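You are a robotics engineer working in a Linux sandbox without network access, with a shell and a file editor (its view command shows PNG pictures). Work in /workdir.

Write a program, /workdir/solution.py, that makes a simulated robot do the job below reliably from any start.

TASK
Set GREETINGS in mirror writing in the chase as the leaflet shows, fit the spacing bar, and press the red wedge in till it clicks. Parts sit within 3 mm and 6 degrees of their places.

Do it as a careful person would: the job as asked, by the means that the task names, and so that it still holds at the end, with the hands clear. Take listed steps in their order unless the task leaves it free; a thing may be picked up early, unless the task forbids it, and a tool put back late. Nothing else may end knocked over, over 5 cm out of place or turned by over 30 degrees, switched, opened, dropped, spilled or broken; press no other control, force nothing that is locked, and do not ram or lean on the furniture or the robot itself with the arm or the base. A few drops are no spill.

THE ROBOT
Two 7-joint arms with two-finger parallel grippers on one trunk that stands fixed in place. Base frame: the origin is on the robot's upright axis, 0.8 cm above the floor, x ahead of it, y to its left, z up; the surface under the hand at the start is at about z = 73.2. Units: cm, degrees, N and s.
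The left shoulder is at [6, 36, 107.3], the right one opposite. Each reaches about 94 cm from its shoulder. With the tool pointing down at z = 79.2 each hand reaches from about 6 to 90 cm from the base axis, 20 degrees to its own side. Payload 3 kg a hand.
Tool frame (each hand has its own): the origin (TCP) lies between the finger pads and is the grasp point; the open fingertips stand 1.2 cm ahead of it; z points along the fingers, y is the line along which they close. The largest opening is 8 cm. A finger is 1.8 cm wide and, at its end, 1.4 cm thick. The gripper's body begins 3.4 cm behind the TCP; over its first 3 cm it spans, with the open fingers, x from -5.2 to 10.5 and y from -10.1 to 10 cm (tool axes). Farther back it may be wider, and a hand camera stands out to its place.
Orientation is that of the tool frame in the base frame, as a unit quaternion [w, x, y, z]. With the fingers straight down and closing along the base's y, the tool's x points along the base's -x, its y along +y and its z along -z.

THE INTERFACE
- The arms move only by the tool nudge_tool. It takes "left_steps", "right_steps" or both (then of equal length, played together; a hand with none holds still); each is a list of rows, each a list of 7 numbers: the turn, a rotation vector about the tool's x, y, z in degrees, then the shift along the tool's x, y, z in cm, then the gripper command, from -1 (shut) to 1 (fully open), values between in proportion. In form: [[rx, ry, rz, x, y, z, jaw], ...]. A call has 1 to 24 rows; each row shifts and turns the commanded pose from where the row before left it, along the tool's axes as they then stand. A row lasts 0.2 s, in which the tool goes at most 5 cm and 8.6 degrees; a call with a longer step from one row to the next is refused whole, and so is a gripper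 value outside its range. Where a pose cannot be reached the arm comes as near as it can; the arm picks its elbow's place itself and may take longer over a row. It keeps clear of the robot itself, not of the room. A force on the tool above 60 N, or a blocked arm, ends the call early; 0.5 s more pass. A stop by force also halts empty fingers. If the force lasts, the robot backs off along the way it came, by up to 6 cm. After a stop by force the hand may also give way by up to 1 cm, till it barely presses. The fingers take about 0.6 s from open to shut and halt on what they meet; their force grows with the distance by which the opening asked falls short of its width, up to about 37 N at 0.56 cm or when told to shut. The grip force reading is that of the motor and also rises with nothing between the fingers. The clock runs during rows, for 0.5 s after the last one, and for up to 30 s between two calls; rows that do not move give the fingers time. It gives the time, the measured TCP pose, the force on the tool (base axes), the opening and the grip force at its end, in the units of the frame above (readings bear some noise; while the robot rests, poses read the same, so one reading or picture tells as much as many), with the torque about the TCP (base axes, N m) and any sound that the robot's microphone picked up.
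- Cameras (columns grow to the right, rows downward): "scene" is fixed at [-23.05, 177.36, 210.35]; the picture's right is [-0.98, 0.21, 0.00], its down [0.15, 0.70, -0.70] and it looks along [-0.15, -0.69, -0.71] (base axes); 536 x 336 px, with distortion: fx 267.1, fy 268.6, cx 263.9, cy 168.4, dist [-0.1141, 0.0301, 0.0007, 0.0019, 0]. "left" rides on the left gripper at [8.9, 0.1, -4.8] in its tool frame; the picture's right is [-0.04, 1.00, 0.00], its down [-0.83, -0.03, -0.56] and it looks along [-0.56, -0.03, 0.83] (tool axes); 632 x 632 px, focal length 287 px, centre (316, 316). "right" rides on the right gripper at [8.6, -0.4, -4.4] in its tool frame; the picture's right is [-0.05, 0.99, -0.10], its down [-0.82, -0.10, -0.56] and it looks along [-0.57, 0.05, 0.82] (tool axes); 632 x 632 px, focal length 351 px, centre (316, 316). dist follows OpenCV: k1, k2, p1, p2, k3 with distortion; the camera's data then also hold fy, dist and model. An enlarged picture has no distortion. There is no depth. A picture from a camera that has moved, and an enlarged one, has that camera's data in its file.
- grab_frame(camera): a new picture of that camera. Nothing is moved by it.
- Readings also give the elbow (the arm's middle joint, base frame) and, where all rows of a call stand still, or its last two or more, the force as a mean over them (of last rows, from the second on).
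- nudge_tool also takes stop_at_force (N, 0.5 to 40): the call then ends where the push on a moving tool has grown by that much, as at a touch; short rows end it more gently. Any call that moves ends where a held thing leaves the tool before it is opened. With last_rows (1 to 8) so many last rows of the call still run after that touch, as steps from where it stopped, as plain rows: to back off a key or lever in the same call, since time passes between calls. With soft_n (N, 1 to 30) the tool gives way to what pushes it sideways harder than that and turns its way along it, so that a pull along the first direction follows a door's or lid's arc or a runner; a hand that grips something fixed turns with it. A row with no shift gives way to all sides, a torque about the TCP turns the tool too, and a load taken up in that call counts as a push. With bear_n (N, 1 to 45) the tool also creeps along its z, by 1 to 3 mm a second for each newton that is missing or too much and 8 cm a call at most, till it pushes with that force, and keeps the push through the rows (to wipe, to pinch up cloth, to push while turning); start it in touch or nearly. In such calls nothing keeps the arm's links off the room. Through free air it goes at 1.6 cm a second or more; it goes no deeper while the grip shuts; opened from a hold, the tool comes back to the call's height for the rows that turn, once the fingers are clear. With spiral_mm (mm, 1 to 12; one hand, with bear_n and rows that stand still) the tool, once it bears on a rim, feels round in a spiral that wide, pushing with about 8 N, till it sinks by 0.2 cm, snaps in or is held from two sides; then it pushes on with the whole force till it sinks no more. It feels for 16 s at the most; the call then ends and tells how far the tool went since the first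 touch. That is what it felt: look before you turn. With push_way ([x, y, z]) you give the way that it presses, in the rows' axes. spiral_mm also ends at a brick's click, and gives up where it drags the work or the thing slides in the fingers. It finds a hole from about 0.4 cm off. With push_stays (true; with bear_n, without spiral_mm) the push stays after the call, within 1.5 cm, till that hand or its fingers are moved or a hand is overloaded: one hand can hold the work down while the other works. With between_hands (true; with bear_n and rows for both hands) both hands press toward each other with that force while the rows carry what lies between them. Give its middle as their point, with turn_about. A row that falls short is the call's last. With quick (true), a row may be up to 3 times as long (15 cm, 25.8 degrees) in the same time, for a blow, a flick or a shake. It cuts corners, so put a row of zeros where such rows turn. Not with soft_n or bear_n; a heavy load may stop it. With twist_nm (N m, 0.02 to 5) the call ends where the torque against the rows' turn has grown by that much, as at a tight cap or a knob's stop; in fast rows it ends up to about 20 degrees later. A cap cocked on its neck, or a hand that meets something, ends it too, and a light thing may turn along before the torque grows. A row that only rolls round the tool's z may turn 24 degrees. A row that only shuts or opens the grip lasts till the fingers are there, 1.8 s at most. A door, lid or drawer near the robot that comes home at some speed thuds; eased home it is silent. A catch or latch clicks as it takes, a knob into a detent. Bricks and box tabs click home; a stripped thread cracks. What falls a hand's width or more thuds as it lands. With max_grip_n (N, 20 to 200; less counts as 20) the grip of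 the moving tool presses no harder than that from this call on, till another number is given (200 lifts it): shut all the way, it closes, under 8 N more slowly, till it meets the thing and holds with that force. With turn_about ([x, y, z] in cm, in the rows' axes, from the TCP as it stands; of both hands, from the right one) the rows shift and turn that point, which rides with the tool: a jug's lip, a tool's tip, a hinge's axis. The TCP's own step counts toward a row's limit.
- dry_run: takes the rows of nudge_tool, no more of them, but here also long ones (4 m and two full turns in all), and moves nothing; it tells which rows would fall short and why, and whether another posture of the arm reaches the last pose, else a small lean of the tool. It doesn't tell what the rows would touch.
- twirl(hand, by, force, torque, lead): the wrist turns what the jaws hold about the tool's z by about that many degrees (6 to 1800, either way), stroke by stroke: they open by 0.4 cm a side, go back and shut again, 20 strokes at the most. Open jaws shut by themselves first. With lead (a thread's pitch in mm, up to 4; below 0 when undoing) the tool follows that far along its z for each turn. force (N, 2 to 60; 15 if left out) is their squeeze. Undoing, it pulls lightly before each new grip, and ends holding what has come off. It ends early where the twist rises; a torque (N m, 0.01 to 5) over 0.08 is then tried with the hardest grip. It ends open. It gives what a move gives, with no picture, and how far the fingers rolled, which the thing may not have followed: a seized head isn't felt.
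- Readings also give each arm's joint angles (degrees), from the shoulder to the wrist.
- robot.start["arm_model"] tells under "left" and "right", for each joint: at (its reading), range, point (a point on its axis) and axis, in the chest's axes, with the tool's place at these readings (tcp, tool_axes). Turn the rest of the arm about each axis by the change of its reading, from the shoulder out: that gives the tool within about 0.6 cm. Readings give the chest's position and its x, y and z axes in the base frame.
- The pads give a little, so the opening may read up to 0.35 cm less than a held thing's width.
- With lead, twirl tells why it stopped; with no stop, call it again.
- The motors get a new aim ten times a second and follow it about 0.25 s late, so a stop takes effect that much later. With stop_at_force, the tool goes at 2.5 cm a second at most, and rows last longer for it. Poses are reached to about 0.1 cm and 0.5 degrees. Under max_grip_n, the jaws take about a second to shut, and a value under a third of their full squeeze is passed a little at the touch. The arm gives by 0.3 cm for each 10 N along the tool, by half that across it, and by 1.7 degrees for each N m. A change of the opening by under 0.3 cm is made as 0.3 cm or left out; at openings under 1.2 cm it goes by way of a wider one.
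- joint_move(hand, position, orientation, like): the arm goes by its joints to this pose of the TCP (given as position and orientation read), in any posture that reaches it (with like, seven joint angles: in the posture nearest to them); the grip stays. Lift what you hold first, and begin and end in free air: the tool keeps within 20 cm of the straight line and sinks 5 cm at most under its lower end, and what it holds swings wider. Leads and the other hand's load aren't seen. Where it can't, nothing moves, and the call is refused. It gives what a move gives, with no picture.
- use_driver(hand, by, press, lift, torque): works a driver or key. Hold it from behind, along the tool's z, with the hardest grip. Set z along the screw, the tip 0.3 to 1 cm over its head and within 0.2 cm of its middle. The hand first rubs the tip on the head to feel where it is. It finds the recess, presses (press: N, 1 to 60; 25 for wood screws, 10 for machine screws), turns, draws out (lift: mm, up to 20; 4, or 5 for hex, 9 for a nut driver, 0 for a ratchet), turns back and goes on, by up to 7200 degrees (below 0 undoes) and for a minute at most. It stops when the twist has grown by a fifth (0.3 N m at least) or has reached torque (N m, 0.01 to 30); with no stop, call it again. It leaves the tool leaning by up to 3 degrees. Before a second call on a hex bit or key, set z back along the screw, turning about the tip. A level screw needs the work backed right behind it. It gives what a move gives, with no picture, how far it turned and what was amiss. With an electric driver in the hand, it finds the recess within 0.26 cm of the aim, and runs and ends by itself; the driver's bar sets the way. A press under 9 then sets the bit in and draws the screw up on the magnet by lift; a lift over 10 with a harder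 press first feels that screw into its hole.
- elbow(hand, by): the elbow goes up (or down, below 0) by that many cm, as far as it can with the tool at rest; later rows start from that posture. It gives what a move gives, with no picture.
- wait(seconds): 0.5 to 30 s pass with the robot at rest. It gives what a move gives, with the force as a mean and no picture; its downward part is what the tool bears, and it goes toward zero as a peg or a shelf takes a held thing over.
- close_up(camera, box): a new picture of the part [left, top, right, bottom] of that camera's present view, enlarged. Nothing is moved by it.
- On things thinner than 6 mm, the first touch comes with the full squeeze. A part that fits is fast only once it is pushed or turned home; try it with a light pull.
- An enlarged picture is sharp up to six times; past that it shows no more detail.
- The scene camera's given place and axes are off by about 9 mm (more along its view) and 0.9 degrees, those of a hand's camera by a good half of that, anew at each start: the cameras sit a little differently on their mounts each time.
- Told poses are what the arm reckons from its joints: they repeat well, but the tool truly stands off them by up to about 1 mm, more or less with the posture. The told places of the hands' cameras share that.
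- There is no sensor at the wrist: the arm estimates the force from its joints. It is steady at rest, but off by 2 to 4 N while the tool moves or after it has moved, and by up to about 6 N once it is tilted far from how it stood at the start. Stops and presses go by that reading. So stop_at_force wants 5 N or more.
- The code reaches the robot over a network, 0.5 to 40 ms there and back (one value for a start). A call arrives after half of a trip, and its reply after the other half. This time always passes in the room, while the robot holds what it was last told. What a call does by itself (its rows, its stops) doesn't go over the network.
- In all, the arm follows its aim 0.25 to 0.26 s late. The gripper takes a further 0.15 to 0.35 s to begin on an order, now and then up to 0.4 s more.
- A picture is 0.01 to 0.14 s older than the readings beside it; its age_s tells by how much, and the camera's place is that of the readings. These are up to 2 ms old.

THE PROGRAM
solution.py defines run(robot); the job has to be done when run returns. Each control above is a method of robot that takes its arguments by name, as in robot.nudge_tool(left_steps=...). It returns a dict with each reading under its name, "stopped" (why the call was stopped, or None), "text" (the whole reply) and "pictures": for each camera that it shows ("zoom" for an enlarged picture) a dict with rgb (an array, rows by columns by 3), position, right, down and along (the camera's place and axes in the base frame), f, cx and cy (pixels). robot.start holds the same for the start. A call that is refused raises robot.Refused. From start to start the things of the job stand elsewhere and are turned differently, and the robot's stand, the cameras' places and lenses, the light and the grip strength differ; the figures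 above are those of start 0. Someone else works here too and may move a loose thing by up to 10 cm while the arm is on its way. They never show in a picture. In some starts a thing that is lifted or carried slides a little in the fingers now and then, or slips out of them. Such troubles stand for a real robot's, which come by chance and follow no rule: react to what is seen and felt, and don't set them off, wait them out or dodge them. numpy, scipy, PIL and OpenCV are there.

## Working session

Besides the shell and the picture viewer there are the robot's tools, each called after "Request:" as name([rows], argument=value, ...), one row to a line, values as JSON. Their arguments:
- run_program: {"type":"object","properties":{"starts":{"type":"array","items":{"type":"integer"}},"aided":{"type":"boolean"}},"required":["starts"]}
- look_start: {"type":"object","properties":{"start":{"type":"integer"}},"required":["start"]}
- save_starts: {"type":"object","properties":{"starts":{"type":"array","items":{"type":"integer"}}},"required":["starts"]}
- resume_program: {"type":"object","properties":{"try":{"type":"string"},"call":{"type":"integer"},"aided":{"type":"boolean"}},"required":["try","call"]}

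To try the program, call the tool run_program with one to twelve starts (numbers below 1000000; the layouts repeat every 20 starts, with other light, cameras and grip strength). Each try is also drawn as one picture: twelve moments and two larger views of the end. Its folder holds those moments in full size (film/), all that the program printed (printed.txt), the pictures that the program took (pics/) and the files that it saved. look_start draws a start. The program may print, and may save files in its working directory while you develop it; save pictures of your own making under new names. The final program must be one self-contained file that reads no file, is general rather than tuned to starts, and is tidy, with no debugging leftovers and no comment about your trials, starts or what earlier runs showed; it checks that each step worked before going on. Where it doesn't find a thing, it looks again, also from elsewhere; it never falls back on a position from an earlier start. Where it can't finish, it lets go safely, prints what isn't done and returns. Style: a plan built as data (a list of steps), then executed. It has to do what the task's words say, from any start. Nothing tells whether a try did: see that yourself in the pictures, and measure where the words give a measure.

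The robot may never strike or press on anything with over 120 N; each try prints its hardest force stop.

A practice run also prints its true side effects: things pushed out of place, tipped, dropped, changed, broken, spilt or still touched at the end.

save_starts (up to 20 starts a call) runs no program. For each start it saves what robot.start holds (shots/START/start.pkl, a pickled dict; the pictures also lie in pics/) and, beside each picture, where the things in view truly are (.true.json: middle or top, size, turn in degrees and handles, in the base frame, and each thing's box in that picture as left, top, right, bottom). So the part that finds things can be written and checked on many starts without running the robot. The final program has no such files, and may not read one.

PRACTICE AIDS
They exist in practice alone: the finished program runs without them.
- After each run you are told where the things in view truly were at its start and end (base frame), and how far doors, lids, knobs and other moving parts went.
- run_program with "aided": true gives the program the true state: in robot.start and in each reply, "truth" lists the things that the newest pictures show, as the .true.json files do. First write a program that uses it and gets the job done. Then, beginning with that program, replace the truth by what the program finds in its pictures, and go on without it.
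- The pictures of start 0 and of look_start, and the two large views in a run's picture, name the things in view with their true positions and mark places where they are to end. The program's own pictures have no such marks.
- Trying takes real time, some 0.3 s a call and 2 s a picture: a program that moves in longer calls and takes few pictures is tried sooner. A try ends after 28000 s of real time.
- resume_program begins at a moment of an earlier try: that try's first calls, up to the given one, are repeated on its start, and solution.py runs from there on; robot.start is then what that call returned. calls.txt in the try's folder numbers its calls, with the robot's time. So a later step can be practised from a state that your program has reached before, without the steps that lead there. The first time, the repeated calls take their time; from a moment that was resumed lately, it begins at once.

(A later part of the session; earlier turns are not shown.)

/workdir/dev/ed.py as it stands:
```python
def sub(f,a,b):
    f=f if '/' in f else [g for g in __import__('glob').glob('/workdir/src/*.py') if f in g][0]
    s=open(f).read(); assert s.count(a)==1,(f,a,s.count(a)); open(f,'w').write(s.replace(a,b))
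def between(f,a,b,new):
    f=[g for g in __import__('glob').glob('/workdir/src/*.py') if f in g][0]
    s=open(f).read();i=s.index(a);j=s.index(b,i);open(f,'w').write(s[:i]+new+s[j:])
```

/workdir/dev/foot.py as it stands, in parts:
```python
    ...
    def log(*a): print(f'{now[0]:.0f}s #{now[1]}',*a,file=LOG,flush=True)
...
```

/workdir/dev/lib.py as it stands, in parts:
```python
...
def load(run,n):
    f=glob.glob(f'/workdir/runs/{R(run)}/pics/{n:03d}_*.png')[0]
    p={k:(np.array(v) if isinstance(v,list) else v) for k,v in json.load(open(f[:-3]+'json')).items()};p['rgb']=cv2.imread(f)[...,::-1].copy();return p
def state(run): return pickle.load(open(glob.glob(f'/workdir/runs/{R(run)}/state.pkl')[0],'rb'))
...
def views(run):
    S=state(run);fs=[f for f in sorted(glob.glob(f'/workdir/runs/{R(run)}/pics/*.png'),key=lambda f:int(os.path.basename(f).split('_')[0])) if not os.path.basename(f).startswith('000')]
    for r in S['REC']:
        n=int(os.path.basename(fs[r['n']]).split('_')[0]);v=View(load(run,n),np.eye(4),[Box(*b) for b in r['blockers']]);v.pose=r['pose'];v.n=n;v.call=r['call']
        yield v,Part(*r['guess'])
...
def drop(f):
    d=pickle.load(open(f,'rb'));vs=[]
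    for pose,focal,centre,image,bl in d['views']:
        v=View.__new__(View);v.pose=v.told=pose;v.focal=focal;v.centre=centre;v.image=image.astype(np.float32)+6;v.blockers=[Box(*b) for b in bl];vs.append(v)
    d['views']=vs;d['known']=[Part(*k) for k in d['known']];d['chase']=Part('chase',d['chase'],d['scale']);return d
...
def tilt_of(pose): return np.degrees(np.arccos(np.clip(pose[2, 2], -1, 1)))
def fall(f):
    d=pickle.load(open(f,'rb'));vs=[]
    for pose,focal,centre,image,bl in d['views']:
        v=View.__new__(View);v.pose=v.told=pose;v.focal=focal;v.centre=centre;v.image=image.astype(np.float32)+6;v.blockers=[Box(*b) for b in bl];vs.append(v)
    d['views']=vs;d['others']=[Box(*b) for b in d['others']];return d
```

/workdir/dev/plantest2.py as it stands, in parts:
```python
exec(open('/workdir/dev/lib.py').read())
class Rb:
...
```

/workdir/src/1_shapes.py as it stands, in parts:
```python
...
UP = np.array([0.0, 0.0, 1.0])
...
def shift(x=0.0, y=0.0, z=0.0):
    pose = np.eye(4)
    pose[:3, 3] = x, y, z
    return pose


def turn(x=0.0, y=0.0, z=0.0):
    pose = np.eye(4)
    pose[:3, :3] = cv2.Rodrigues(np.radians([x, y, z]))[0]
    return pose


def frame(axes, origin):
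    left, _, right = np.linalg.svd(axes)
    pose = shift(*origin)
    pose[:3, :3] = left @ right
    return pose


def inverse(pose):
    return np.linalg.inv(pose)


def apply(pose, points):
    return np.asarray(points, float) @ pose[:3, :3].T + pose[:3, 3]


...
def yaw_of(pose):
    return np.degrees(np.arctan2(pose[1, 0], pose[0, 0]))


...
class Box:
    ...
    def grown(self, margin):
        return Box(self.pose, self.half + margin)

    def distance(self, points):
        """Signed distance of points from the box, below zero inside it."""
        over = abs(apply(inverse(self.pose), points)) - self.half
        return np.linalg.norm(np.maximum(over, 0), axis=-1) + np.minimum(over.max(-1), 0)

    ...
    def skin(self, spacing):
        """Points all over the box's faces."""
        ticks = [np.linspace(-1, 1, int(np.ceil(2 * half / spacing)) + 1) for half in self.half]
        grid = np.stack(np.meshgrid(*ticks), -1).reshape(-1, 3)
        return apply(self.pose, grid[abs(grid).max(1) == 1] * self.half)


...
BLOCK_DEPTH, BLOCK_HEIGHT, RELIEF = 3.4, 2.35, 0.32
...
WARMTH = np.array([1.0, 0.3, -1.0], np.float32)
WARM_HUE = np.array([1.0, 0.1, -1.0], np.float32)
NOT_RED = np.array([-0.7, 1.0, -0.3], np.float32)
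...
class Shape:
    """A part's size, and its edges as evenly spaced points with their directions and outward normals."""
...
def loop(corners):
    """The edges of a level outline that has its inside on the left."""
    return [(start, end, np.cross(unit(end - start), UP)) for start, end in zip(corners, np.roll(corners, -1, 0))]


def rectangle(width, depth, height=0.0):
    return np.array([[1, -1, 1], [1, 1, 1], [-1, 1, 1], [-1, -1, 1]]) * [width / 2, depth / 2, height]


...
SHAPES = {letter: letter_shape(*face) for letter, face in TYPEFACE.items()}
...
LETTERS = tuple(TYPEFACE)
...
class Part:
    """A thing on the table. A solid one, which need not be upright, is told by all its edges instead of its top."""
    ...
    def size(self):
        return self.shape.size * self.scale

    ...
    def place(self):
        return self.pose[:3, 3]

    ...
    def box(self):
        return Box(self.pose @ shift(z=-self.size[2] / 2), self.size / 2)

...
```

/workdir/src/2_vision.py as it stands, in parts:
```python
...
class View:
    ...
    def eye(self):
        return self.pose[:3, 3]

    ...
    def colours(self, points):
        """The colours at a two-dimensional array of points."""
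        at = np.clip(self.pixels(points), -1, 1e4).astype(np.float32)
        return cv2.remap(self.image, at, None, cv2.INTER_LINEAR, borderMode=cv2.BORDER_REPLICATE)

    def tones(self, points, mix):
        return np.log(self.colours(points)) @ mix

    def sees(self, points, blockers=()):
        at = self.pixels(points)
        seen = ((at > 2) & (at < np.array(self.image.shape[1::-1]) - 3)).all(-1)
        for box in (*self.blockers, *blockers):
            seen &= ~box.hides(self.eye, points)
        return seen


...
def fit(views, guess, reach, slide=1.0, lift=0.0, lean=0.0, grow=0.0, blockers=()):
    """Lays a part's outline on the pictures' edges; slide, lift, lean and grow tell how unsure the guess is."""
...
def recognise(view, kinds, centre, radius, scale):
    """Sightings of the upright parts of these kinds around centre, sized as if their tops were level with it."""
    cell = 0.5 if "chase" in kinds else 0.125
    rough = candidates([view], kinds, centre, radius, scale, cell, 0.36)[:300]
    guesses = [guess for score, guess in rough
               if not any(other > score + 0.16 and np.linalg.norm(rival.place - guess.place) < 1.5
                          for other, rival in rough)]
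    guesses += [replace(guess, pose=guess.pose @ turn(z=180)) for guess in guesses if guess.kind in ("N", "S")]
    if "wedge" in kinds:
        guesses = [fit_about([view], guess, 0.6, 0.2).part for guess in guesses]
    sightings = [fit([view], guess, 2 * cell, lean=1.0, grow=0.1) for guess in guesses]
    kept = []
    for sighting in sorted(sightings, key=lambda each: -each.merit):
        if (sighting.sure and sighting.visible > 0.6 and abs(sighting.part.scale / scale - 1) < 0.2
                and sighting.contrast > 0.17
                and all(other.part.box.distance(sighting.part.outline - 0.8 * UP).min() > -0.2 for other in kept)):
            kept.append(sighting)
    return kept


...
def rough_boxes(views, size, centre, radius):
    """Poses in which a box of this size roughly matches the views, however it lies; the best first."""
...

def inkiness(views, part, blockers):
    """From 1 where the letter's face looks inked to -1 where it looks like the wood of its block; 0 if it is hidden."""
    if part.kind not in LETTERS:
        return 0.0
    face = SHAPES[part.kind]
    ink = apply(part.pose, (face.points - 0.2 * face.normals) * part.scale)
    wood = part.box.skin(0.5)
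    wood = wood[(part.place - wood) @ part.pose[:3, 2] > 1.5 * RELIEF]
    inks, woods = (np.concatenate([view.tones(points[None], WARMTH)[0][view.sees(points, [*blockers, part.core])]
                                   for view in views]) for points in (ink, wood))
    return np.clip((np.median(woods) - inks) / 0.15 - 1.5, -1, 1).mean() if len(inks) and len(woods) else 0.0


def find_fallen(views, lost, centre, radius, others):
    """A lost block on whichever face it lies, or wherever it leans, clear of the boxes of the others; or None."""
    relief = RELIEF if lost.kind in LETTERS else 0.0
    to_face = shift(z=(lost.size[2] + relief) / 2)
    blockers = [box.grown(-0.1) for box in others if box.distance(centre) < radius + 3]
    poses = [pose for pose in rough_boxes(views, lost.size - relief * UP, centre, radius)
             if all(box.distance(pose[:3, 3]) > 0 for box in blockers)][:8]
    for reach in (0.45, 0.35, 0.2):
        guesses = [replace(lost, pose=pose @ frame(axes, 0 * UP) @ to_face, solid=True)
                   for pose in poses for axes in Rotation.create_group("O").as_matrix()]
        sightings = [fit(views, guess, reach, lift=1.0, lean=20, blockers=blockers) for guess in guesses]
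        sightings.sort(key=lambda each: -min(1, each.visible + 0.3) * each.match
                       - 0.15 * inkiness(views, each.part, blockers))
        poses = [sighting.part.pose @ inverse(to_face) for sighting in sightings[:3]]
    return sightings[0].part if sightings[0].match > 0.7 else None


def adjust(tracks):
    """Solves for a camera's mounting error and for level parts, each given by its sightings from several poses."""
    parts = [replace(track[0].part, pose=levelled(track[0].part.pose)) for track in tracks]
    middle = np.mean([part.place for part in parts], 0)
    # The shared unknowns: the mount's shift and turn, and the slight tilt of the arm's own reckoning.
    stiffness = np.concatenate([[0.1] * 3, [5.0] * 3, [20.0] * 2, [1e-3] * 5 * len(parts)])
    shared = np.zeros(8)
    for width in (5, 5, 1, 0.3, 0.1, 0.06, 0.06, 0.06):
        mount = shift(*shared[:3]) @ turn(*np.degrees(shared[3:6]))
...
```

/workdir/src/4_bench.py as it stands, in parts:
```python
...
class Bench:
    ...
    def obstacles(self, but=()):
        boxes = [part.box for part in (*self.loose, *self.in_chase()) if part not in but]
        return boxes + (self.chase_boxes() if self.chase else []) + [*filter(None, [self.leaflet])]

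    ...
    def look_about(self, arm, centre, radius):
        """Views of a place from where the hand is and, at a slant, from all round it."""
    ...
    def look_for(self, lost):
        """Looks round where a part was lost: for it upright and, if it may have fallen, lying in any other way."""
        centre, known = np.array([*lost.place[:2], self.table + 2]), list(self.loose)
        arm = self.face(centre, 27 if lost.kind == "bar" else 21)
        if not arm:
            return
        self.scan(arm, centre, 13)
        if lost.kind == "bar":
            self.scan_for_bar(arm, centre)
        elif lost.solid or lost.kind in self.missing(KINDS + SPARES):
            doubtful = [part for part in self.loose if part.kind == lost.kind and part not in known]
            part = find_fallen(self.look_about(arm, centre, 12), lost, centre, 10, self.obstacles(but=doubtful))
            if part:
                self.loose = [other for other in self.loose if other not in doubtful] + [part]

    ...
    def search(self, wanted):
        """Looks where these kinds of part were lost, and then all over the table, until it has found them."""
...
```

View /workdir/out/a.png

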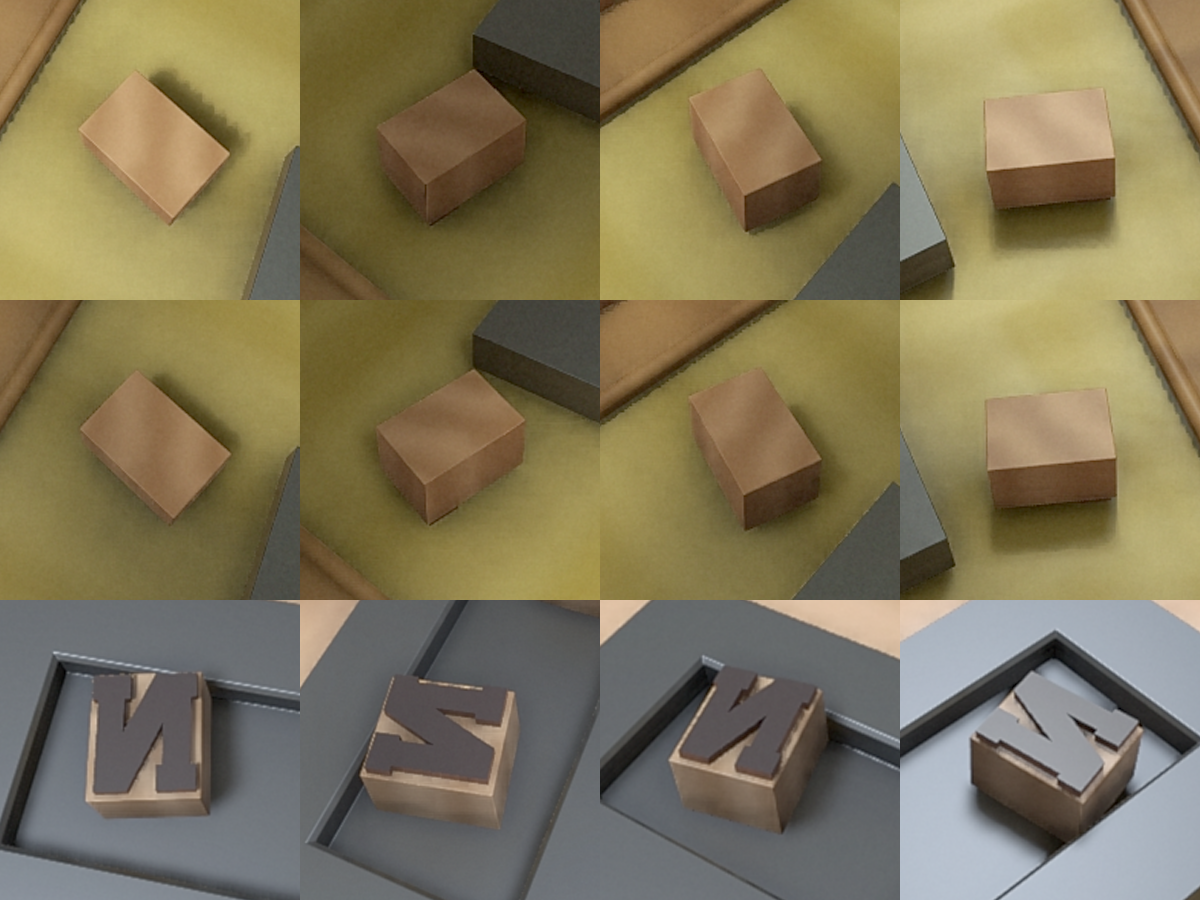

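```bash
cd /workdir && cat > /tmp/t.py <<'E'
exec(open('dev/lib.py').read())
for f in ['runs/019_start78/fall180.pkl','runs/019_start71/fall289.pkl']:
    d=fall(f);ts=d['T'][f"letter {d['kind'].lower()} block"];t=min(ts,key=lambda t:np.linalg.norm(d['centre']-t['centre']))
    lost=Part(d['kind'],np.eye(4),d['scale']);views=d['views'];centre=d['centre'];radius=10;others=d['others']
    relief = RELIEF
    to_face = shift(z=(lost.size[2] + relief) / 2)
    blockers = [box.grown(-0.1) for box in others if box.distance(centre) < radius + 3]
    print([round(b.distance(np.array(t['centre'])),1) for b in blockers])
    poses = [pose for pose in rough_boxes(views, lost.size - relief * UP, centre, radius)
             if all(box.distance(pose[:3, 3]) > 0 for box in blockers)][:8]
    for p in poses: print(p[:3,3]-t['centre'],round(tilt_of(p)),round(yaw_of(p)-t['yaw']))
    for reach in (0.45, 0.35, 0.2):
        guesses = [replace(lost, pose=pose @ frame(axes, 0 * UP) @ to_face, solid=True)
                   for pose in poses for axes in Rotation.create_group("O").as_matrix()]
        sightings = [fit(views, guess, reach, lift=1.0, lean=20, blockers=blockers) for guess in guesses]
        sightings.sort(key=lambda each: -min(1, each.visible + 0.3) * each.match
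                       - 0.15 * inkiness(views, each.part, blockers))
        for s in sightings[:6]: print(reach,f'm{s.match:.2f} v{s.visible:.2f} n{len(s.hits)} ink{inkiness(views,s.part,blockers):.2f}',s.part.middle-t['centre'],round(tilt_of(s.part.pose)),round(yaw_of(s.part.pose)-t['yaw']))
        poses = [sighting.part.pose @ inverse(to_face) for sighting in sightings[:3]]
    P=replace(lost,pose=shift(*t['centre'])@turn(z=t['yaw'])@turn(x=t['tilt'])@shift(z=lost.size[2]/2),solid=True)
    for vs in [views]+[[v] for v in views]:
        s=fit(vs,P,.2,lift=1,lean=20,blockers=blockers);print('true',f'm{s.match:.2f} v{s.visible:.2f} n{len(s.hits)} ink{inkiness(vs,s.part,blockers):.2f}',s.part.middle-t['centre'],round(tilt_of(s.part.pose)))
E
python3 /tmp/t.py; grep -n "adjust" runs/019_start78/log.txt runs/019_start71/log.txt
```

```text
[np.float64(7.4), np.float64(7.3), np.float64(-0.4), np.float64(-0.4), np.float64(13.6), np.float64(3.7), np.float64(3.6), np.float64(7.4), np.float64(3.6)]
[ 8.538  4.858 -0.543] 74 -191
[ 8.538  5.258 -0.543] 90 -161
[7.738 4.458 0.007] 106 -161
[-0.262  6.058 -0.543] 111 -24
[-8.662  6.858 -0.543] 149 -170
[ 0.138  5.658 -0.543] 49 -265
[-2.262 -8.342  0.557] 23 19
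[-8.262  7.258  0.007] 149 -170
0.45 m0.62 v0.77 n582 ink0.87 [7.939 4.415 0.166] 76 -197
0.45 m0.66 v0.83 n614 ink0.00 [ 8.791  5.093 -0.782] 138 -258
0.45 m0.66 v0.83 n614 ink0.00 [ 8.791  5.093 -0.782] 138 -79
0.45 m0.62 v0.79 n650 ink0.19 [ 8.041  4.439 -0.115] 78 -14
0.45 m0.64 v0.81 n595 ink0.00 [ 8.757  4.69  -0.786] 133 -91
0.45 m0.64 v0.81 n595 ink0.00 [ 8.757  4.69  -0.786] 133 -271
0.35 m0.66 v0.82 n560 ink0.00 [ 8.9    5.027 -0.908] 137 -263
0.35 m0.66 v0.82 n560 ink0.00 [ 8.9    5.027 -0.908] 137 -83
0.35 m0.66 v0.82 n559 ink0.00 [ 8.915  5.024 -0.926] 137 -83
0.35 m0.66 v0.82 n559 ink0.00 [ 8.915  5.024 -0.926] 137 -263
0.35 m0.64 v0.80 n630 ink0.06 [8.127 4.423 0.111] 73 -203
0.35 m0.63 v0.80 n634 ink0.01 [8.136 4.425 0.107] 74 -23
0.2 m0.66 v0.82 n558 ink0.00 [ 8.906  5.024 -0.916] 137 -263
0.2 m0.66 v0.82 n561 ink0.00 [ 8.923  5.021 -0.936] 137 -263
0.2 m0.66 v0.82 n561 ink0.00 [ 8.923  5.021 -0.936] 137 -83
0.2 m0.65 v0.81 n558 ink0.00 [ 8.91   5.024 -0.92 ] 137 -83
0.2 m0.65 v0.80 n565 ink0.00 [ 8.959  5.01  -0.974] 136 -264
0.2 m0.64 v0.81 n563 ink0.00 [ 8.956  5.012 -0.97 ] 136 -83
true m0.87 v1.00 n737 ink0.00 [ 0.025 -0.06   0.019] 180
true m0.87 v1.00 n193 ink0.00 [ 0.092  0.01  -0.214] 178
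true m0.94 v1.00 n192 ink0.00 [ 0.062 -0.151 -0.136] 180
true m0.92 v1.00 n192 ink0.00 [ 0.117  0.012 -0.183] 180
true m0.95 v1.00 n160 ink0.00 [-0.147  0.019 -0.265] 179
[np.float64(16.7), np.float64(14.2), np.float64(12.0), np.float64(10.0), np.float64(7.7), np.float64(6.3), np.float64(1.3), np.float64(3.5), np.float64(3.3), np.float64(2.3)]
[ 0.164 -0.085 -0.261] 0 182
[-0.236  0.315  0.839] 135 2
[-0.236 -6.085  0.839] 0 -103
[-0.236 -6.485  1.939] 112 -13
[ 0.164 -0.485  1.389] 45 182
[ 4.564 -2.485  0.289] 49 8
[ 0.164 -6.085  0.289] 0 167
[ 5.364 -4.485 -0.261] 149 158
0.45 m0.85 v0.98 n814 ink0.00 [ 0.146  0.058 -0.28 ] 179 180
0.45 m0.85 v0.98 n814 ink0.00 [ 0.146  0.058 -0.28 ] 179 0
0.45 m0.85 v0.99 n1186 ink0.00 [0.147 0.054 0.017] 1 0
0.45 m0.81 v0.99 n1186 ink-0.00 [0.145 0.059 0.022] 1 180
0.45 m0.56 v0.79 n626 ink0.00 [ 0.215  0.158 -0.578] 167 -88
0.45 m0.56 v0.79 n626 ink0.00 [ 0.215  0.158 -0.578] 167 92
0.35 m0.85 v0.98 n814 ink0.00 [ 0.146  0.058 -0.28 ] 179 0
0.35 m0.85 v0.98 n814 ink0.00 [ 0.146  0.058 -0.28 ] 179 180
0.35 m0.85 v0.98 n814 ink0.00 [ 0.146  0.058 -0.28 ] 179 180
0.35 m0.85 v0.98 n814 ink0.00 [ 0.146  0.058 -0.28 ] 179 0
0.35 m0.85 v0.99 n1186 ink0.01 [0.147 0.054 0.017] 1 0
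0.35 m0.85 v0.98 n814 ink0.00 [ 0.146  0.057 -0.28 ] 179 0
0.2 m0.85 v0.98 n814 ink0.00 [ 0.146  0.057 -0.281] 179 180
0.2 m0.85 v0.98 n814 ink0.00 [ 0.146  0.057 -0.281] 179 180
0.2 m0.85 v0.98 n814 ink0.00 [ 0.146  0.057 -0.281] 179 180
0.2 m0.85 v0.98 n814 ink0.00 [ 0.146  0.057 -0.281] 179 0
0.2 m0.85 v0.98 n814 ink0.00 [ 0.146  0.057 -0.281] 179 0
0.2 m0.85 v0.98 n814 ink0.00 [ 0.146  0.057 -0.281] 179 0
true m0.85 v0.99 n1186 ink0.00 [0.147 0.054 0.017] 1
true m0.85 v1.00 n300 ink-0.06 [ 0.155  0.069 -0.041] 1
true m0.91 v1.00 n300 ink0.90 [ 0.178  0.042 -0.014] 1
true m0.94 v0.88 n264 ink0.41 [ 0.168  0.161 -0.082] 1
true m0.92 v0.81 n242 ink-0.33 [-0.009  0.125 -0.193] 2
runs/019_start78/log.txt:3:40s #20 adjust [5, 5, 5, 5, 5, 5, 5, 5, 4] [ 0.13 -0.05 -0.38] [-0.34 -0.23 -0.12] miss 0.007 scale 0.9554 truth err [-0.08  0.01 -0.04] -0.1 tilt 0
runs/019_start78/log.txt:4:63s #33 adjust [5] [-0.38 -0.17  0.24] [-0.25  0.01  0.18] miss 0.0062 scale 0.9515 truth err [ 0.03 -0.06 -0.09] 0.0 tilt 0
runs/019_start71/log.txt:3:41s #20 adjust [5, 5, 5, 5, 5, 5, 5] [ 0.32 -0.49 -0.36] [ 0.09 -0.01 -0.13] miss 0.0091 scale 1.0039 truth err [ 0.08 -0.01 -0.03] 0.7 tilt 0
runs/019_start71/log.txt:4:64s #33 adjust [5] [-0.13 -0.14 -1.11] [0.34 0.38 0.54] miss 0.0084 scale 1.0053 truth err [0.14 0.09 0.04] 0.1 tilt 0
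```

```bash
cd /workdir && grep -n "scan\|FALLEN\|LOOKFOR" runs/019_start78/log.txt | sed -n 8,30p; cat > /tmp/t.py <<'E'
exec(open('dev/lib.py').read())
for f in ['runs/019_start71/fall289.pkl']:
    d=fall(f);ts=d['T'][f"letter {d['kind'].lower()} block"];t=min(ts,key=lambda t:np.linalg.norm(d['centre']-t['centre']))
    lost=Part(d['kind'],np.eye(4),d['scale']);views=d['views'];centre=d['centre'];radius=10;others=d['others']
    blockers = [box.grown(-0.1) for box in others if box.distance(centre) < radius + 3]
    P=replace(lost,pose=shift(*t['centre'])@turn(z=t['yaw'])@turn(x=t['tilt'])@shift(z=lost.size[2]/2),solid=True)
    part=fit(views,P,.2,lift=1,lean=20,blockers=blockers).part
    face = SHAPES[part.kind]
    ink = apply(part.pose, (face.points - 0.2 * face.normals) * part.scale)
    wood = part.box.skin(0.5)
    wood = wood[(part.place - wood) @ part.pose[:3, 2] > 1.5 * RELIEF]
    for view in views:
        for points in (ink,wood):
            s=view.sees(points, [*blockers, part.core]);print(s.sum(),np.percentile(view.tones(points[None], WARMTH)[0][s],[10,30,50,70,90]),np.median(view.colours(points[None])[0][s],0))
E
python3 /tmp/t.py
```

```text
46:238s #156   scan 7 STA T truth err [ 0.01 -0.06 -0.05] -0.5 tilt 0
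57:258s #171   LOOKFOR T True [68.54 -4.24 80.74]
58:261s #173   scan 13 SIww wedge truth err [ 2.82 40.24 -0.04] 63.0 tilt 0
59:274s #180   FALLEN T 4 None truth err [-0.06  1.06  3.82] 66.9 tilt 180
60:315s #185   scan 17 NSGAOLI G truth err [ 0.01 -0.07 -0.03] -1.2 tilt 0
62:322s #188   scan 17 bw bar truth err [-0.06  0.01 -0.12] -0.2 tilt 0
63:330s #191   scan 17 AGNOSLIw S truth err [-0.01 -0.01 -0.03] -0.4 tilt 0
64:341s #196   scan 17 SAIww wedge truth err [ 2.81 40.19 -0.04] 62.9 tilt 0
65:348s #198   scan 17 nothing
66:352s #200   scan 17 w wedge truth err [-0.01  0.03 -0.04] -0.2 tilt 0
67:362s #203   scan 17 AGSLIw A truth err [-0.04 -0.07 -0.08] -0.2 tilt 0
68:369s #206   scan 17 w wedge truth err [-0.04 -0.06 -0.04] 0.1 tilt 0
69:377s #209   scan 17 AGNOL N truth err [ 0.04  0.01 -0.03] -0.3 tilt 0
70:384s #212   scan 17 w wedge truth err [-0.   -0.13 -0.04] 0.3 tilt 0
71:391s #215   scan 17 O O truth err [-0.12 -0.02 -0.14] -178.4 tilt 0
72:399s #218   scan 17 SAIww I truth err [ 0.05 -0.01 -0.03] 179.9 tilt 0
73:408s #222   scan 17 w wedge truth err [ -1.45 -28.42  -0.04] -9.0 tilt 0
74:412s #224   scan 17 w wedge truth err [-0.07 -0.   -0.04] 0.1 tilt 0
75:420s #228   scan 17 w wedge truth err [ 2.85 40.06 -0.04] 62.2 tilt 0
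76:428s #231   scan 17 NAOGL L truth err [ 0.08 -0.08 -0.17] 0.1 tilt 0
77:435s #234   scan 17 nothing
78:441s #236   scan 17 w wedge truth err [ -4.35 -28.61  -0.04] -5.9 tilt 0
79:445s #238   scan 17 nothing
145 [1.265 1.273 1.278 1.282 1.29 ] [67.292 62.648 64.499]
56 [1.322 1.379 1.493 1.583 1.691] [61.489 50.541 43.392]
145 [1.256 1.27  1.282 1.291 1.302] [59.969 53.891 55.   ]
56 [1.304 1.376 1.635 1.684 1.736] [81.223 67.582 60.55 ]
145 [1.277 1.284 1.288 1.294 1.304] [63.965 58.25  59.636]
56 [1.206 1.437 1.542 1.607 1.737] [58.891 47.771 39.167]
145 [1.39  1.396 1.405 1.411 1.415] [129.125 131.928 137.   ]
52 [1.3   1.386 1.463 1.592 1.662] [54.158 42.352 33.176]
```

```bash
cd /workdir && cat runs/01[3-9]*/sight.txt | grep wedge | python3 -c "
import sys,re,numpy as np
G=[];B=[]
for l in sys.stdin:
    w=l.split();m=re.search(r'\[(.*)\]',l)
    if not m: continue
    e=np.array(m.group(1).split(),float);(G if np.linalg.norm(e[:2])<1.2 else B).append([float(x) for x in w[2:7]])
np.set_printoptions(precision=2,suppress=True)
print(len(G),np.percentile(G,[0,1,5,25,50,100],axis=0));print(len(B),np.percentile(B,[0,50,75,95,100],axis=0))
"; grep -H wedge runs/01[3-9]*/sight.txt | awk '$4<0.45' | grep -v start78 | head -20;  grep -H wedge runs/019_start78/sight.txt | head -12
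```

```text
99 [[ 0.62  0.26  0.66  8.    0.9 ]
 [ 0.63  0.28  0.68  8.    0.93]
 [ 0.7   0.33  0.99  9.    0.93]
 [ 0.77  0.46  1.    9.    0.96]
 [ 0.82  0.55  1.   10.    0.98]
 [ 1.    0.91  1.   27.    1.09]]
42 [[ 0.61  0.17  0.72  9.    0.84]
 [ 0.72  0.18  1.   25.    1.01]
 [ 0.74  0.2   1.   26.    1.03]
 [ 0.77  0.44  1.   26.    1.1 ]
 [ 0.79  1.07  1.   26.    1.11]]
runs/014_start11/sight.txt:48 wedge 0.83 0.37 1.00 26 1.008 truth err [ 0.01 -0.01  0.03] -0.2 tilt 0
runs/014_start11/sight.txt:50 wedge 0.76 0.41 1.00 26 1.006 truth err [ 0.02 -0.01  0.03] -0.3 tilt 0
runs/014_start2/sight.txt:373 wedge 0.74 0.35 1.00 9 0.955 truth err [ 0.06 -0.03 -0.01] 0.2 tilt 0
runs/014_start2/sight.txt:398 wedge 0.73 0.39 1.00 10 0.957 truth err [ 0.03 -0.04 -0.01] 0.3 tilt 0
runs/015_start23/sight.txt:41 wedge 0.72 0.44 1.00 26 1.007 truth err [ 0.06 -0.02 -0.03] -0.3 tilt 0
runs/016_start0/sight.txt:305 wedge 0.75 0.28 1.00 9 0.974 truth err [-0.04  0.15 -0.05] -0.4 tilt 0
runs/016_start0/sight.txt:326 wedge 0.79 0.30 1.00 9 0.969 truth err [-0.01  0.16 -0.04] -0.2 tilt 0
runs/016_start11/sight.txt:271 wedge 0.75 0.41 1.00 9 1.014 truth err [ 0.02 -0.04  0.06] 0.1 tilt 0
runs/016_start11/sight.txt:291 wedge 0.81 0.36 1.00 10 1.013 truth err [ 0.07 -0.04  0.06] 0.2 tilt 0
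runs/016_start23/sight.txt:39 wedge 0.75 0.44 1.00 26 1.009 truth err [ 0.04  0.04 -0.04] -0.5 tilt 0
runs/017_start42/sight.txt:315 wedge 0.72 0.38 1.00 9 0.992 truth err [-0.28  0.04 -0.17] 1.6 tilt 0
runs/017_start45/sight.txt:344 wedge 0.89 0.38 1.00 8 0.964 truth err [-0.12  0.06 -0.01] -180.0 tilt 0
runs/017_start46/sight.txt:39 wedge 0.77 0.29 1.00 26 1.018 truth err [-0.03 -0.04 -0.1 ] -0.2 tilt 0
runs/017_start46/sight.txt:408 wedge 0.83 0.26 1.00 10 1.010 truth err [-0.03  0.01 -0.09] -0.2 tilt 0
runs/017_start49/sight.txt:407 wedge 0.83 0.38 1.00 9 1.013 truth err [ 0.09 -0.09  0.09] -0.9 tilt 0
runs/017_start52/sight.txt:39 wedge 0.72 0.17 1.00 26 1.077 truth err [ 6.74 -3.78 -0.13] -40.0 tilt 0
runs/017_start52/sight.txt:39 wedge 0.72 0.17 1.00 26 1.077 truth err [ 6.74 -3.78 -0.13] -40.0 tilt 0
runs/017_start53/sight.txt:39 wedge 0.76 0.42 1.00 25 0.958 truth err [0.04 0.02 0.06] 0.7 tilt 0
runs/017_start53/sight.txt:335 wedge 0.86 0.44 1.00 9 0.952 truth err [ 0.04 -0.01  0.06] 0.7 tilt 0
runs/017_start54/sight.txt:283 wedge 0.80 0.42 1.00 9 0.975 truth err [-0.05 -0.12 -0.15] 0.4 tilt 0
runs/019_start78/sight.txt:39 wedge 0.77 0.77 1.00 25 0.964 truth err [ 0.01 -0.05 -0.06] 0.3 tilt 0
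runs/019_start78/sight.txt:89 wedge 0.61 0.18 1.00 9 0.960 truth err [-11.15  36.89  -0.05] 21.8 tilt 0
runs/019_start78/sight.txt:173 wedge 0.72 0.18 1.00 20 0.996 truth err [ 2.8  40.23 -0.09] 63.0 tilt 0
runs/019_start78/sight.txt:173 wedge 0.72 0.18 1.00 20 0.996 truth err [ 2.8  40.23 -0.09] 63.0 tilt 0
runs/019_start78/sight.txt:188 wedge 0.78 0.77 1.00 26 0.963 truth err [-0.02 -0.04 -0.06] 0.3 tilt 0
runs/019_start78/sight.txt:191 wedge 0.69 0.19 1.00 26 1.026 truth err [ 2.8  40.38 -0.12] 62.9 tilt 0
runs/019_start78/sight.txt:196 wedge 0.72 0.18 1.00 26 1.002 truth err [ 2.79 40.19 -0.1 ] 62.9 tilt 0
runs/019_start78/sight.txt:196 wedge 0.72 0.18 1.00 26 1.002 truth err [ 2.79 40.19 -0.1 ] 62.9 tilt 0
runs/019_start78/sight.txt:200 wedge 0.84 0.48 1.00 26 0.965 truth err [ 0.01  0.03 -0.06] -0.2 tilt 0
runs/019_start78/sight.txt:203 wedge 0.73 0.18 0.75 25 1.114 truth err [ 2.9  40.18 -0.21] 63.0 tilt 0
runs/019_start78/sight.txt:206 wedge 0.99 0.90 1.00 26 0.961 truth err [-0.05 -0.07 -0.05] 0.1 tilt 0
runs/019_start78/sight.txt:212 wedge 0.87 0.91 1.00 26 0.960 truth err [-0.01 -0.13 -0.05] 0.3 tilt 0
```

```bash
cd /workdir && cat > /tmp/t.py <<'E'
exec(open('dev/lib.py').read())
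import re
for d in sorted(glob.glob('runs/01[4-7]*')):
    run=os.path.basename(d)
    try: S=state(run)
    except Exception as e: continue
    n=int(run.split('start')[1])
    out=[]
    # wedge's first place: from the truth of first listing
    W=[];Wd=[]
    for v,g in views(run):
        if g.kind=='wedge':
            pts=apply(g.pose,np.mgrid[-.4:.41:.2,-1.1:1.11:.2,0:1].reshape(3,-1).T);s=v.sees(pts)
            if s.sum()>10: c=np.log(np.median(v.colours(pts[None])[0][s],0));W.append(c@NOT_RED)
        elif g.kind in LETTERS and g.solid:
            pts=apply(g.pose,np.array([[x*g.size[0]/2,y,z] for x in(-1,1) for y in np.linspace(-1.2,1.2,7) for z in (-.8,-1.1)]));s=v.sees(pts,[g.core])
            if s.sum()>8: c=np.log(np.median(v.colours(pts[None])[0][s],0));Wd.append(c@NOT_RED)
    print(run,np.round(W,2),'wood',np.round(np.percentile(Wd,[0,50]),2) if Wd else '')
E
python3 /tmp/t.py
```

```text
014_start11 [] wood 
014_start2 [-0.47 -0.47 -0.66 -0.67] wood [-0.09 -0.08]
015_start11 [] wood 
015_start21 [-0.32 -0.32] wood 
015_start23 [] wood 
015_start24 [-0.54 -0.53] wood 
015_start26 [-0.5  -0.49] wood 
015_start29 [] wood 
016_start0 [-0.48 -0.62] wood [-0.25 -0.21]
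016_start11 [-0.43 -0.61] wood [-0.07 -0.06]
016_start21 [-0.38 -0.81] wood [-0.01  0.01]
016_start23 [-0.41 -0.66] wood [0.04 0.05]
017_start42 [-0.52 -0.73] wood [-0.16 -0.14]
017_start44 [] wood [-0.06 -0.05]
017_start45 [-0.41 -0.7 ] wood [-0.01  0.01]
017_start46 [-0.44 -0.55] wood [-0.23 -0.19]
017_start47 [-0.44 -0.64] wood [-0.2  -0.18]
017_start48 [-0.46 -0.48 -0.79] wood [-0.01  0.01]
017_start49 [-0.45 -0.72] wood [-0.06 -0.02]
017_start50 [-0.58 -0.78] wood [-0.13 -0.1 ]
017_start52 [-0.27 -0.46] wood [0.   0.02]
017_start53 [-0.44 -0.64] wood [0.01 0.02]
017_start54 [-0.52 -0.66] wood [0.01 0.02]
017_start55 [-0.35 -0.47] wood [-0.08 -0.03]
```

```bash
cd /workdir && grep -H wedge runs/01[3-9]*/sight.txt | python3 -c "
import sys,re,numpy as np
for l in sys.stdin:
    w=l.split();m=re.search(r'\[(.*)\]',l)
    if not m: continue
    e=np.array(m.group(1).split(),float)
    if np.linalg.norm(e[:2])>1.2 and float(w[3])>=.2: print(l.strip())
"; grep -Hv "wedge\|chase" runs/01[3-9]*/sight.txt | python3 -c "
import sys,re,numpy as np
G=[]
for l in sys.stdin:
    w=l.split();m=re.search(r'\[(.*)\]',l)
    if not m: continue
    e=np.array(m.group(1).split(),float)
    if np.linalg.norm(e[:2])>2.2: print(l.strip())
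    else: G.append([float(x) for x in w[2:7]])
np.set_printoptions(precision=2,suppress=True)
print(len(G),np.percentile(G,[0,.3,1,5,25,50,100],axis=0))
" | tail -30
```

```text
runs/019_start76/sight.txt:412 wedge 0.79 0.21 1.00 10 1.060 truth err [15.31  0.38 -0.15] 176.7 tilt 0
runs/019_start78/sight.txt:218 wedge 0.68 1.07 1.00 25 0.967 truth err [26.89 26.32 -0.06] -26.1 tilt 0
runs/019_start78/sight.txt:222 wedge 0.65 0.45 0.72 25 0.838 truth err [ -1.45 -28.43   0.08] -9.0 tilt 0
runs/019_start78/sight.txt:236 wedge 0.69 0.54 0.81 26 0.967 truth err [ -4.34 -28.6   -0.06] -5.9 tilt 0
runs/019_start78/sight.txt:286 wedge 0.76 0.21 1.00 20 0.998 truth err [ 2.83 40.26 -0.09] 63.1 tilt 0
runs/019_start78/sight.txt:286 wedge 0.76 0.21 1.00 20 0.998 truth err [ 2.83 40.26 -0.09] 63.1 tilt 0
runs/019_start78/sight.txt:305 wedge 0.73 0.20 1.00 26 1.013 truth err [ 2.81 40.23 -0.11] 62.8 tilt 0
runs/019_start78/sight.txt:305 wedge 0.73 0.20 1.00 26 1.013 truth err [ 2.81 40.23 -0.11] 62.8 tilt 0
runs/019_start78/sight.txt:318 wedge 0.75 0.20 1.00 20 1.000 truth err [ 2.83 40.26 -0.1 ] 63.0 tilt 0
runs/019_start78/sight.txt:318 wedge 0.75 0.20 1.00 20 1.000 truth err [ 2.83 40.26 -0.1 ] 63.0 tilt 0
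runs/019_start78/sight.txt:350 wedge 0.73 0.21 1.00 20 1.000 truth err [ 2.84 40.22 -0.09] 63.1 tilt 0
runs/019_start78/sight.txt:350 wedge 0.73 0.21 1.00 20 1.000 truth err [ 2.84 40.22 -0.09] 63.1 tilt 0
runs/015_start21/sight.txt:11 O 0.86 0.54 0.68 22 0.919 truth err [  1.46 -11.48   0.37] 145.7 tilt 0
runs/015_start24/sight.txt:11 I 0.80 0.48 0.69 22 1.025 truth err [-4.9  11.7  -0.15] -3.5 tilt 0
runs/016_start21/sight.txt:14 O 0.89 0.55 0.62 22 0.920 truth err [  1.49 -11.46   0.37] 145.9 tilt 0
runs/016_start21/sight.txt:20 O 0.86 0.55 0.67 21 0.921 truth err [  1.25 -10.79   0.37] 146.3 tilt 0
runs/017_start44/sight.txt:132 I 0.84 0.72 0.63 8 1.061 truth err [-12.72   8.33  -0.12] -96.2 tilt 0
runs/017_start52/sight.txt:253 I 0.82 0.21 0.84 10 0.950 truth err [ 15.7  -19.97  -0.38] -42.9 tilt 0
runs/017_start53/sight.txt:315 I 0.79 0.18 1.00 8 0.961 truth err [  8.38 -23.15  -0.33] -106.8 tilt 0
runs/017_start55/sight.txt:10 I 0.87 0.97 0.79 23 0.981 truth err [ 2.13 18.55 -0.7 ] -78.5 tilt 0
runs/017_start55/sight.txt:91 I 0.82 0.52 0.66 10 0.899 truth err [-14.11   8.8   -0.01] -165.4 tilt 0
runs/019_start64/sight.txt:161 I 0.89 0.57 0.61 9 1.073 truth err [-12.72   8.18  -0.21] -95.9 tilt 0
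runs/019_start76/sight.txt:287 I 0.77 0.52 1.00 10 1.006 truth err [ 0.08  2.59 -0.48] -178.8 tilt 0
runs/019_start77/sight.txt:258 I 0.78 0.49 1.00 20 0.906 truth err [-18.68 -17.11  -0.03] -18.5 tilt 0
runs/019_start78/sight.txt:246 L 0.83 0.45 0.64 25 1.081 truth err [-12.07 -46.21  -0.28] 8.5 tilt 0
runs/019_start79/sight.txt:10 I 0.77 0.35 1.00 26 1.082 truth err [-0.16 14.82 -0.82] -148.8 tilt 0
3170 [[ 0.64  0.2   0.6   6.    0.88]
 [ 0.77  0.32  0.62  7.    0.89]
 [ 0.78  0.34  0.66  8.    0.89]
 [ 0.84  0.37  0.8   9.    0.92]
 [ 0.9   0.43  1.   18.    0.95]
 [ 0.93  0.49  1.   21.    0.98]
 [ 0.99  1.21  1.   27.    1.17]]
```

```bash
cd /workdir && grep -H chase runs/01[3-9]*/sight.txt | awk '{print $4}' | sort -n | head -8 | tr '\n' ' '; grep -B3 "fell short" runs/01[5-9]*/log.txt | cut -c1-220 | head -60; head -5 runs/019_start78/calls.txt
```

```text
0.26 0.32 0.33 0.33 0.34 0.34 0.35 0.35 runs/017_start55/log.txt-538s #364  pick S left via [ 60. -10.] q90 tilt-0 cost 3.7 True [78.38 13.54 77.14] w 1.94
runs/017_start55/log.txt-541s #365   text: left hand out of reach, approached as far as the arm can: row 10 (row 10: joint 1, 2 at its end (1 is at the shoulder); short by 2
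runs/017_start55/log.txt-542s #367   text: left hand out of reach, approached as far as the arm can: row 1 (row 1: joint 1, 2 at its end (1 is at the shoulder); short by 2.9
runs/017_start55/log.txt:542s #367 TROUBLE the left hand fell short of its pose
--
runs/019_start78/log.txt-556s #275   scan 17 nothing
runs/019_start78/log.txt-560s #276   text: right hand out of reach, approached as far as the arm can: row 6 (row 6: joint 1 at its end (1 is at the shoulder); short by 1.6 c
runs/019_start78/log.txt-562s #278   text: right hand out of reach, approached as far as the arm can: row 1 (row 1: joint 1 at its end (1 is at the shoulder); short by 1.2 c
runs/019_start78/log.txt:562s #278 TROUBLE the right hand fell short of its pose
--
runs/019_start78/log.txt-652s #307   scan 17 nothing
runs/019_start78/log.txt-657s #308   text: right hand out of reach, approached as far as the arm can: row 6 (row 6: joint 1 at its end (1 is at the shoulder); short by 1.4 c
runs/019_start78/log.txt-659s #310   text: right hand out of reach, approached as far as the arm can: row 1 (row 1: joint 1 at its end (1 is at the shoulder); short by 1.0 c
runs/019_start78/log.txt:659s #310 TROUBLE the right hand fell short of its pose
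--
runs/019_start78/log.txt-750s #339   scan 17 nothing
runs/019_start78/log.txt-756s #340   text: right hand out of reach, approached as far as the arm can: row 6 (row 6: joint 1 at its end (1 is at the shoulder); short by 1.7 c
runs/019_start78/log.txt-758s #342   text: right hand out of reach, approached as far as the arm can: row 1 (row 1: joint 1 at its end (1 is at the shoulder); short by 1.4 c
runs/019_start78/log.txt:758s #342 TROUBLE the right hand fell short of its pose
1 1.8 s nudge_tool
2 3.7 s nudge_tool
3 3.7 s grab_frame
4 4.0 s grab_frame
5 11.6 s nudge_tool
```

```bash
cd /workdir && python3 - <<'E'
import pickle,numpy as np
s=pickle.load(open('shots/15/start.pkl','rb'))
for k,v in s['arm_model']['left'].items(): print(k,np.round(v,2).tolist())
print(s['arm_model']['right']['range'])
print(s['left_joint angles'],s['left_position'],s['left_elbow'])
E
grep -n "pick" runs/017_start55/log.txt | cut -c1-150; grep "#365\|#367" runs/017_start55/log.txt; python3 - <<'E'
exec(open('/workdir/dev/lib.py').read())
print(state('017_start55')['chase'],state('019_start78')['chase'])
E
```

```text
at [18.19, 4.78, 4.66, 124.23, -0.53, 51.06, 23.06]
range [[-164.0, 164.0], [-99.0, 99.0], [-164.0, 164.0], [6.0, 174.0], [-164.0, 164.0], [-33.0, 179.0], [-209.0, 119.0]]
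point [[6.0, 36.0, 0.0], [6.0, 36.0, 0.0], [8.5, 35.18, 31.49], [16.08, 31.98, 30.81], [48.32, 18.27, 13.06], [48.32, 18.27, 13.06], [56.4, 14.82, 2.35]]
axis [[0.0, 0.0, -1.0], [0.31, 0.95, 0.0], [-0.08, 0.03, -1.0], [0.39, 0.92, -0.01], [-0.71, 0.31, 0.63], [0.39, 0.92, 0.0], [0.0, -0.0, 1.0]]
15:108s #55  pick G left via [ 60. -10.] q180 tilt-0 cost 3.7 True [76.46 18.32 77.16] w 3.06
19:136s #73  pick G right final q180 tilt-0 cost 0.5 True [ 59.74 -10.    76.64] w 3.06
26:154s #88  pick R right final q180 tilt-0 cost 0.0 False [69.24 -0.71 77.04] w 5.15
28:166s #97  pick R right via [ 60. -10.] q90 tilt-0 cost 3.1 True [70.94  1.81 77.06] w 2.22
32:188s #112  pick R right final q180 tilt-0 cost 0.0 True [ 59.79 -10.02  76.65] w 3.06
40:215s #132  pick R right final q180 tilt-0 cost 0.0 True [ 64.21 -15.06  76.64] w 3.06
47:246s #156  pick E left via [ 60. -10.] q-0 tilt-0 cost 3.3 True [74.77  7.99 77.16] w 3.06
51:272s #173  pick E right final q180 tilt-0 cost 0.1 True [59.82 -9.87 76.68] w 3.03
58:302s #195  pick E left via [ 60. -10.] q90 tilt-0 cost 4.0 True [71.92 18.36 77.14] w 1.85
62:332s #213  pick E right final q-0 tilt-0 cost 1.0 True [59.96 -9.95 76.65] w 3.06
69:365s #237  pick T right final q180 tilt-0 cost 0.4 True [74.93  0.33 77.02] w 3.06
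76:396s #260  pick I left via [ 60. -10.] q-0 tilt30 cost 6.0 True [83.59 -1.13 77.16] w 3.06
80:427s #278  pick I right final q-0 tilt-0 cost 0.7 True [60.04 -9.89 76.65] w 3.06
87:454s #301  pick N right final q180 tilt-0 cost 1.1 True [68.68  7.8  77.04] w 3.06
94:483s #324  pick G left via [ 60. -10.] q90 tilt-17 cost 4.3 True [85.19 12.58 77.19] w 2.41
98:510s #341  pick G right final q180 tilt-0 cost 0.0 True [ 60.   -10.09  76.62] w 3.06
105:538s #364  pick S left via [ 60. -10.] q90 tilt-0 cost 3.7 True [78.38 13.54 77.14] w 1.94
122:576s #390  pick S right final q180 tilt-0 cost 0.7 True [57.88 -1.98 76.65] w 3.06
130:603s #411  pick bar right final q180 tilt-0 cost 0.5 True [ 73.65 -53.21  76.63] w 1.59
140:630s #432  pick wedge right final q-0 tilt-0 cost 0.8 True [ 73.19 -48.29  76.85] w 2.87
541s #365   text: left hand out of reach, approached as far as the arm can: row 10 (row 10: joint 1, 2 at its end (1 is at the shoulder); short by 2
542s #367   text: left hand out of reach, approached as far as the arm can: row 1 (row 1: joint 1, 2 at its end (1 is at the shoulder); short by 2.9
542s #367 TROUBLE the left hand fell short of its pose
[[  0.093   0.996   0.     80.145]
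 [ -0.996   0.093   0.    -28.021]
 [  0.      0.      1.     76.145]
 [  0.      0.      0.      1.   ]] [[  0.053   0.999   0.     65.741]
 [ -0.999   0.053   0.    -22.759]
 [  0.      0.      1.     76.391]
 [  0.      0.      0.      1.   ]]Traceback (most recent call last):
  File "<stdin>", line 3, in <module>
    return _wrapfunc(a, 'round', decimals=decimals, out=out)
    return _wrapit(obj, method, *args, **kwds)
    result = getattr(arr, method)(*args, **kwds)
numpy._core._exceptions._UFuncOutputCastingError: Cannot cast ufunc 'multiply' output from dtype('float64') to dtype('bool') with casting rule 'same_kind'
```

```bash
cd /workdir && cp -r src src_v19 && cat > /tmp/e.py <<'E'
exec(open('dev/ed.py').read())
sub('2_','''        if (sighting.sure and sighting.visible > 0.6 and abs(sighting.part.scale / scale - 1) < 0.2
                and sighting.contrast > 0.17
                and all(other.part.box.distance(sighting.part.outline - 0.8 * UP).min() > -0.2 for other in kept)):
''','''        body = sighting.part.box.grown(-0.3).skin(0.3)
        if (sighting.sure and sighting.visible > 0.6 and abs(sighting.part.scale / scale - 1) < 0.2
                and sighting.contrast > 0.22 and all(other.part.box.distance(body).min() > -0.05 for other in kept)):
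''')
between('2_','def inkiness','def adjust','''def inkiness(views, part, blockers):
    """From 1 where the letter's face looks inked to -1 where it looks like the wood of its block; 0 if it is hidden."""
    if part.kind not in LETTERS:
        return 0.0
    face = SHAPES[part.kind]
    sides = Shape(face.size, loop(rectangle(*face.size[:2], -BLOCK_HEIGHT / 2)), None, 0.6)
    inks, woods = (np.concatenate([view.tones(points[None], WARM_HUE)[0][view.sees(points, [*blockers, part.core])]
                                   for view in views])
                   for points in (apply(part.pose, part.scale * (face.points - 0.2 * face.normals)),
                                  apply(part.pose, part.scale * sides.points)))
    return np.clip((np.median(woods) - inks) / 0.12 - 1.5, -1, 1).mean() if len(inks) and len(woods) else 0.0


def find_fallen(views, lost, centre, radius, others):
    """A lost block on whichever face it lies, or wherever it leans, clear of the boxes of the others; or None."""
    def overlap(part):
        return -min(box.distance(part.box.skin(0.8)).min() for box in blockers)

    def likelihood(sighting):
        return (min(1, sighting.visible + 0.3) * sighting.match + 0.15 * inkiness(views, sighting.part, blockers)
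                - 0.2 * max(0, overlap(sighting.part) - 0.1))

    relief = RELIEF if lost.kind in LETTERS else 0.0
    to_face = shift(z=(lost.size[2] + relief) / 2)
    blockers = [box.grown(-0.1) for box in others if box.distance(centre) < radius + 3]
    poses = [pose for pose in rough_boxes(views, lost.size - relief * UP, centre, radius)
             if all(box.distance(pose[:3, 3]) > 0 for box in blockers)][:8]
    for reach in (0.45, 0.35, 0.2):
        guesses = [replace(lost, pose=pose @ frame(axes, 0 * UP) @ to_face, solid=True)
                   for pose in poses for axes in Rotation.create_group("O").as_matrix()]
        sightings = sorted((fit(views, guess, reach, lift=1.0, lean=20, blockers=blockers) for guess in guesses),
                           key=likelihood, reverse=True)
        poses = [sighting.part.pose @ inverse(to_face) for sighting in sightings[:3]]
    return next((best.part for best in sightings[:1] if best.match > 0.7 and likelihood(best) > 0.7), None)


''')
sub('4_','''            part = find_fallen(self.look_about(arm, centre, 12), lost, centre, 10, self.obstacles(but=doubtful))
''','''            others = [Box(shift(z=self.table - 5), np.array([200, 200, 5])), *self.obstacles(but=doubtful)]
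            part = find_fallen(self.look_about(arm, centre, 12), lost, centre, 10, others)
''')
E
python3 /tmp/e.py; cat > dev/fallentest.py <<'E'
exec(open('/workdir/dev/lib.py').read())
LAST=[]
_fit=fit
def fit(*a,**k):
    r=_fit(*a,**k);LAST.append(r);return r
def one(f):
    if 'drop' in f:
        d=drop(f);oth=[k.box for k in d['known']]
    else:
        d=fall(f);oth=d['others'];ts=[t for n,l in d['T'].items() for t in l if n==f"letter {d['kind'].lower()} block" or (len(d['kind'])>1 and d['kind'] in n)]
        d['truth']=min(ts,key=lambda t:np.linalg.norm(d['centre']-t['centre']))
        oth=[b for b in oth if b.distance(np.array(d['truth']['centre']))>-.2]
    t0=time.time();P=Part(d['kind'],np.eye(4),d['scale']);views=d['views'];LAST.clear()
    table=d['chase'].place[2]-d['chase'].size[2] if 'chase' in d else d['centre'][2]-2
    oth.append(Box(shift(z=table-5),np.array([200,200,5])))
    p=find_fallen(views,P,d['centre'],9,oth)
    bl=[b.grown(-.1) for b in oth]
    ov=lambda part:-min(box.distance(part.box.skin(0.8)).min() for box in bl)
    L=sorted([(min(1,s.visible+.3)*s.match+.15*(i:=inkiness(views,s.part,bl))-.2*max(0,ov(s.part)-.1),i,s) for s in LAST[-72:]],key=lambda e:-e[0])
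    b=L[0][2];alt=next(e for e in L if e[2].part.pose[:3,2]@b.part.pose[:3,2]<.7)
    print(f[-14:-4],d['kind'],d['truth']['tilt'],f'=> {tilt_of(b.part.pose):.0f} L{L[0][0]:.2f} m{b.match:.2f} i{L[0][1]:.1f} o{ov(b.part):.1f}|{alt[0]:.2f}',np.round(np.linalg.norm(b.part.box.pose[:3,3]-d['truth']['centre']),1),'' if p else 'NONE',flush=True)
if __name__=='__main__':
    from multiprocessing import Pool
    cv2.setNumThreads(1)
    fs=[f for f in sorted(glob.glob('/workdir/runs/018*/drop*.pkl')+glob.glob('/workdir/runs/*/fall*.pkl')) if len(sys.argv)<2 or any(a in f for a in sys.argv[1:])]
    Pool(2).map(one,fs,1)
E
ls runs/*/fall*.pkl | wc -l; OMP_NUM_THREADS=1 python3 dev/fallentest.py > /tmp/fallen.txt 2>&1; cat /tmp/fallen.txt
```

```text
33
Still running in the background as job /tmp/bash_jobs.1000/87ebad729ad3 (pid 4857).
```

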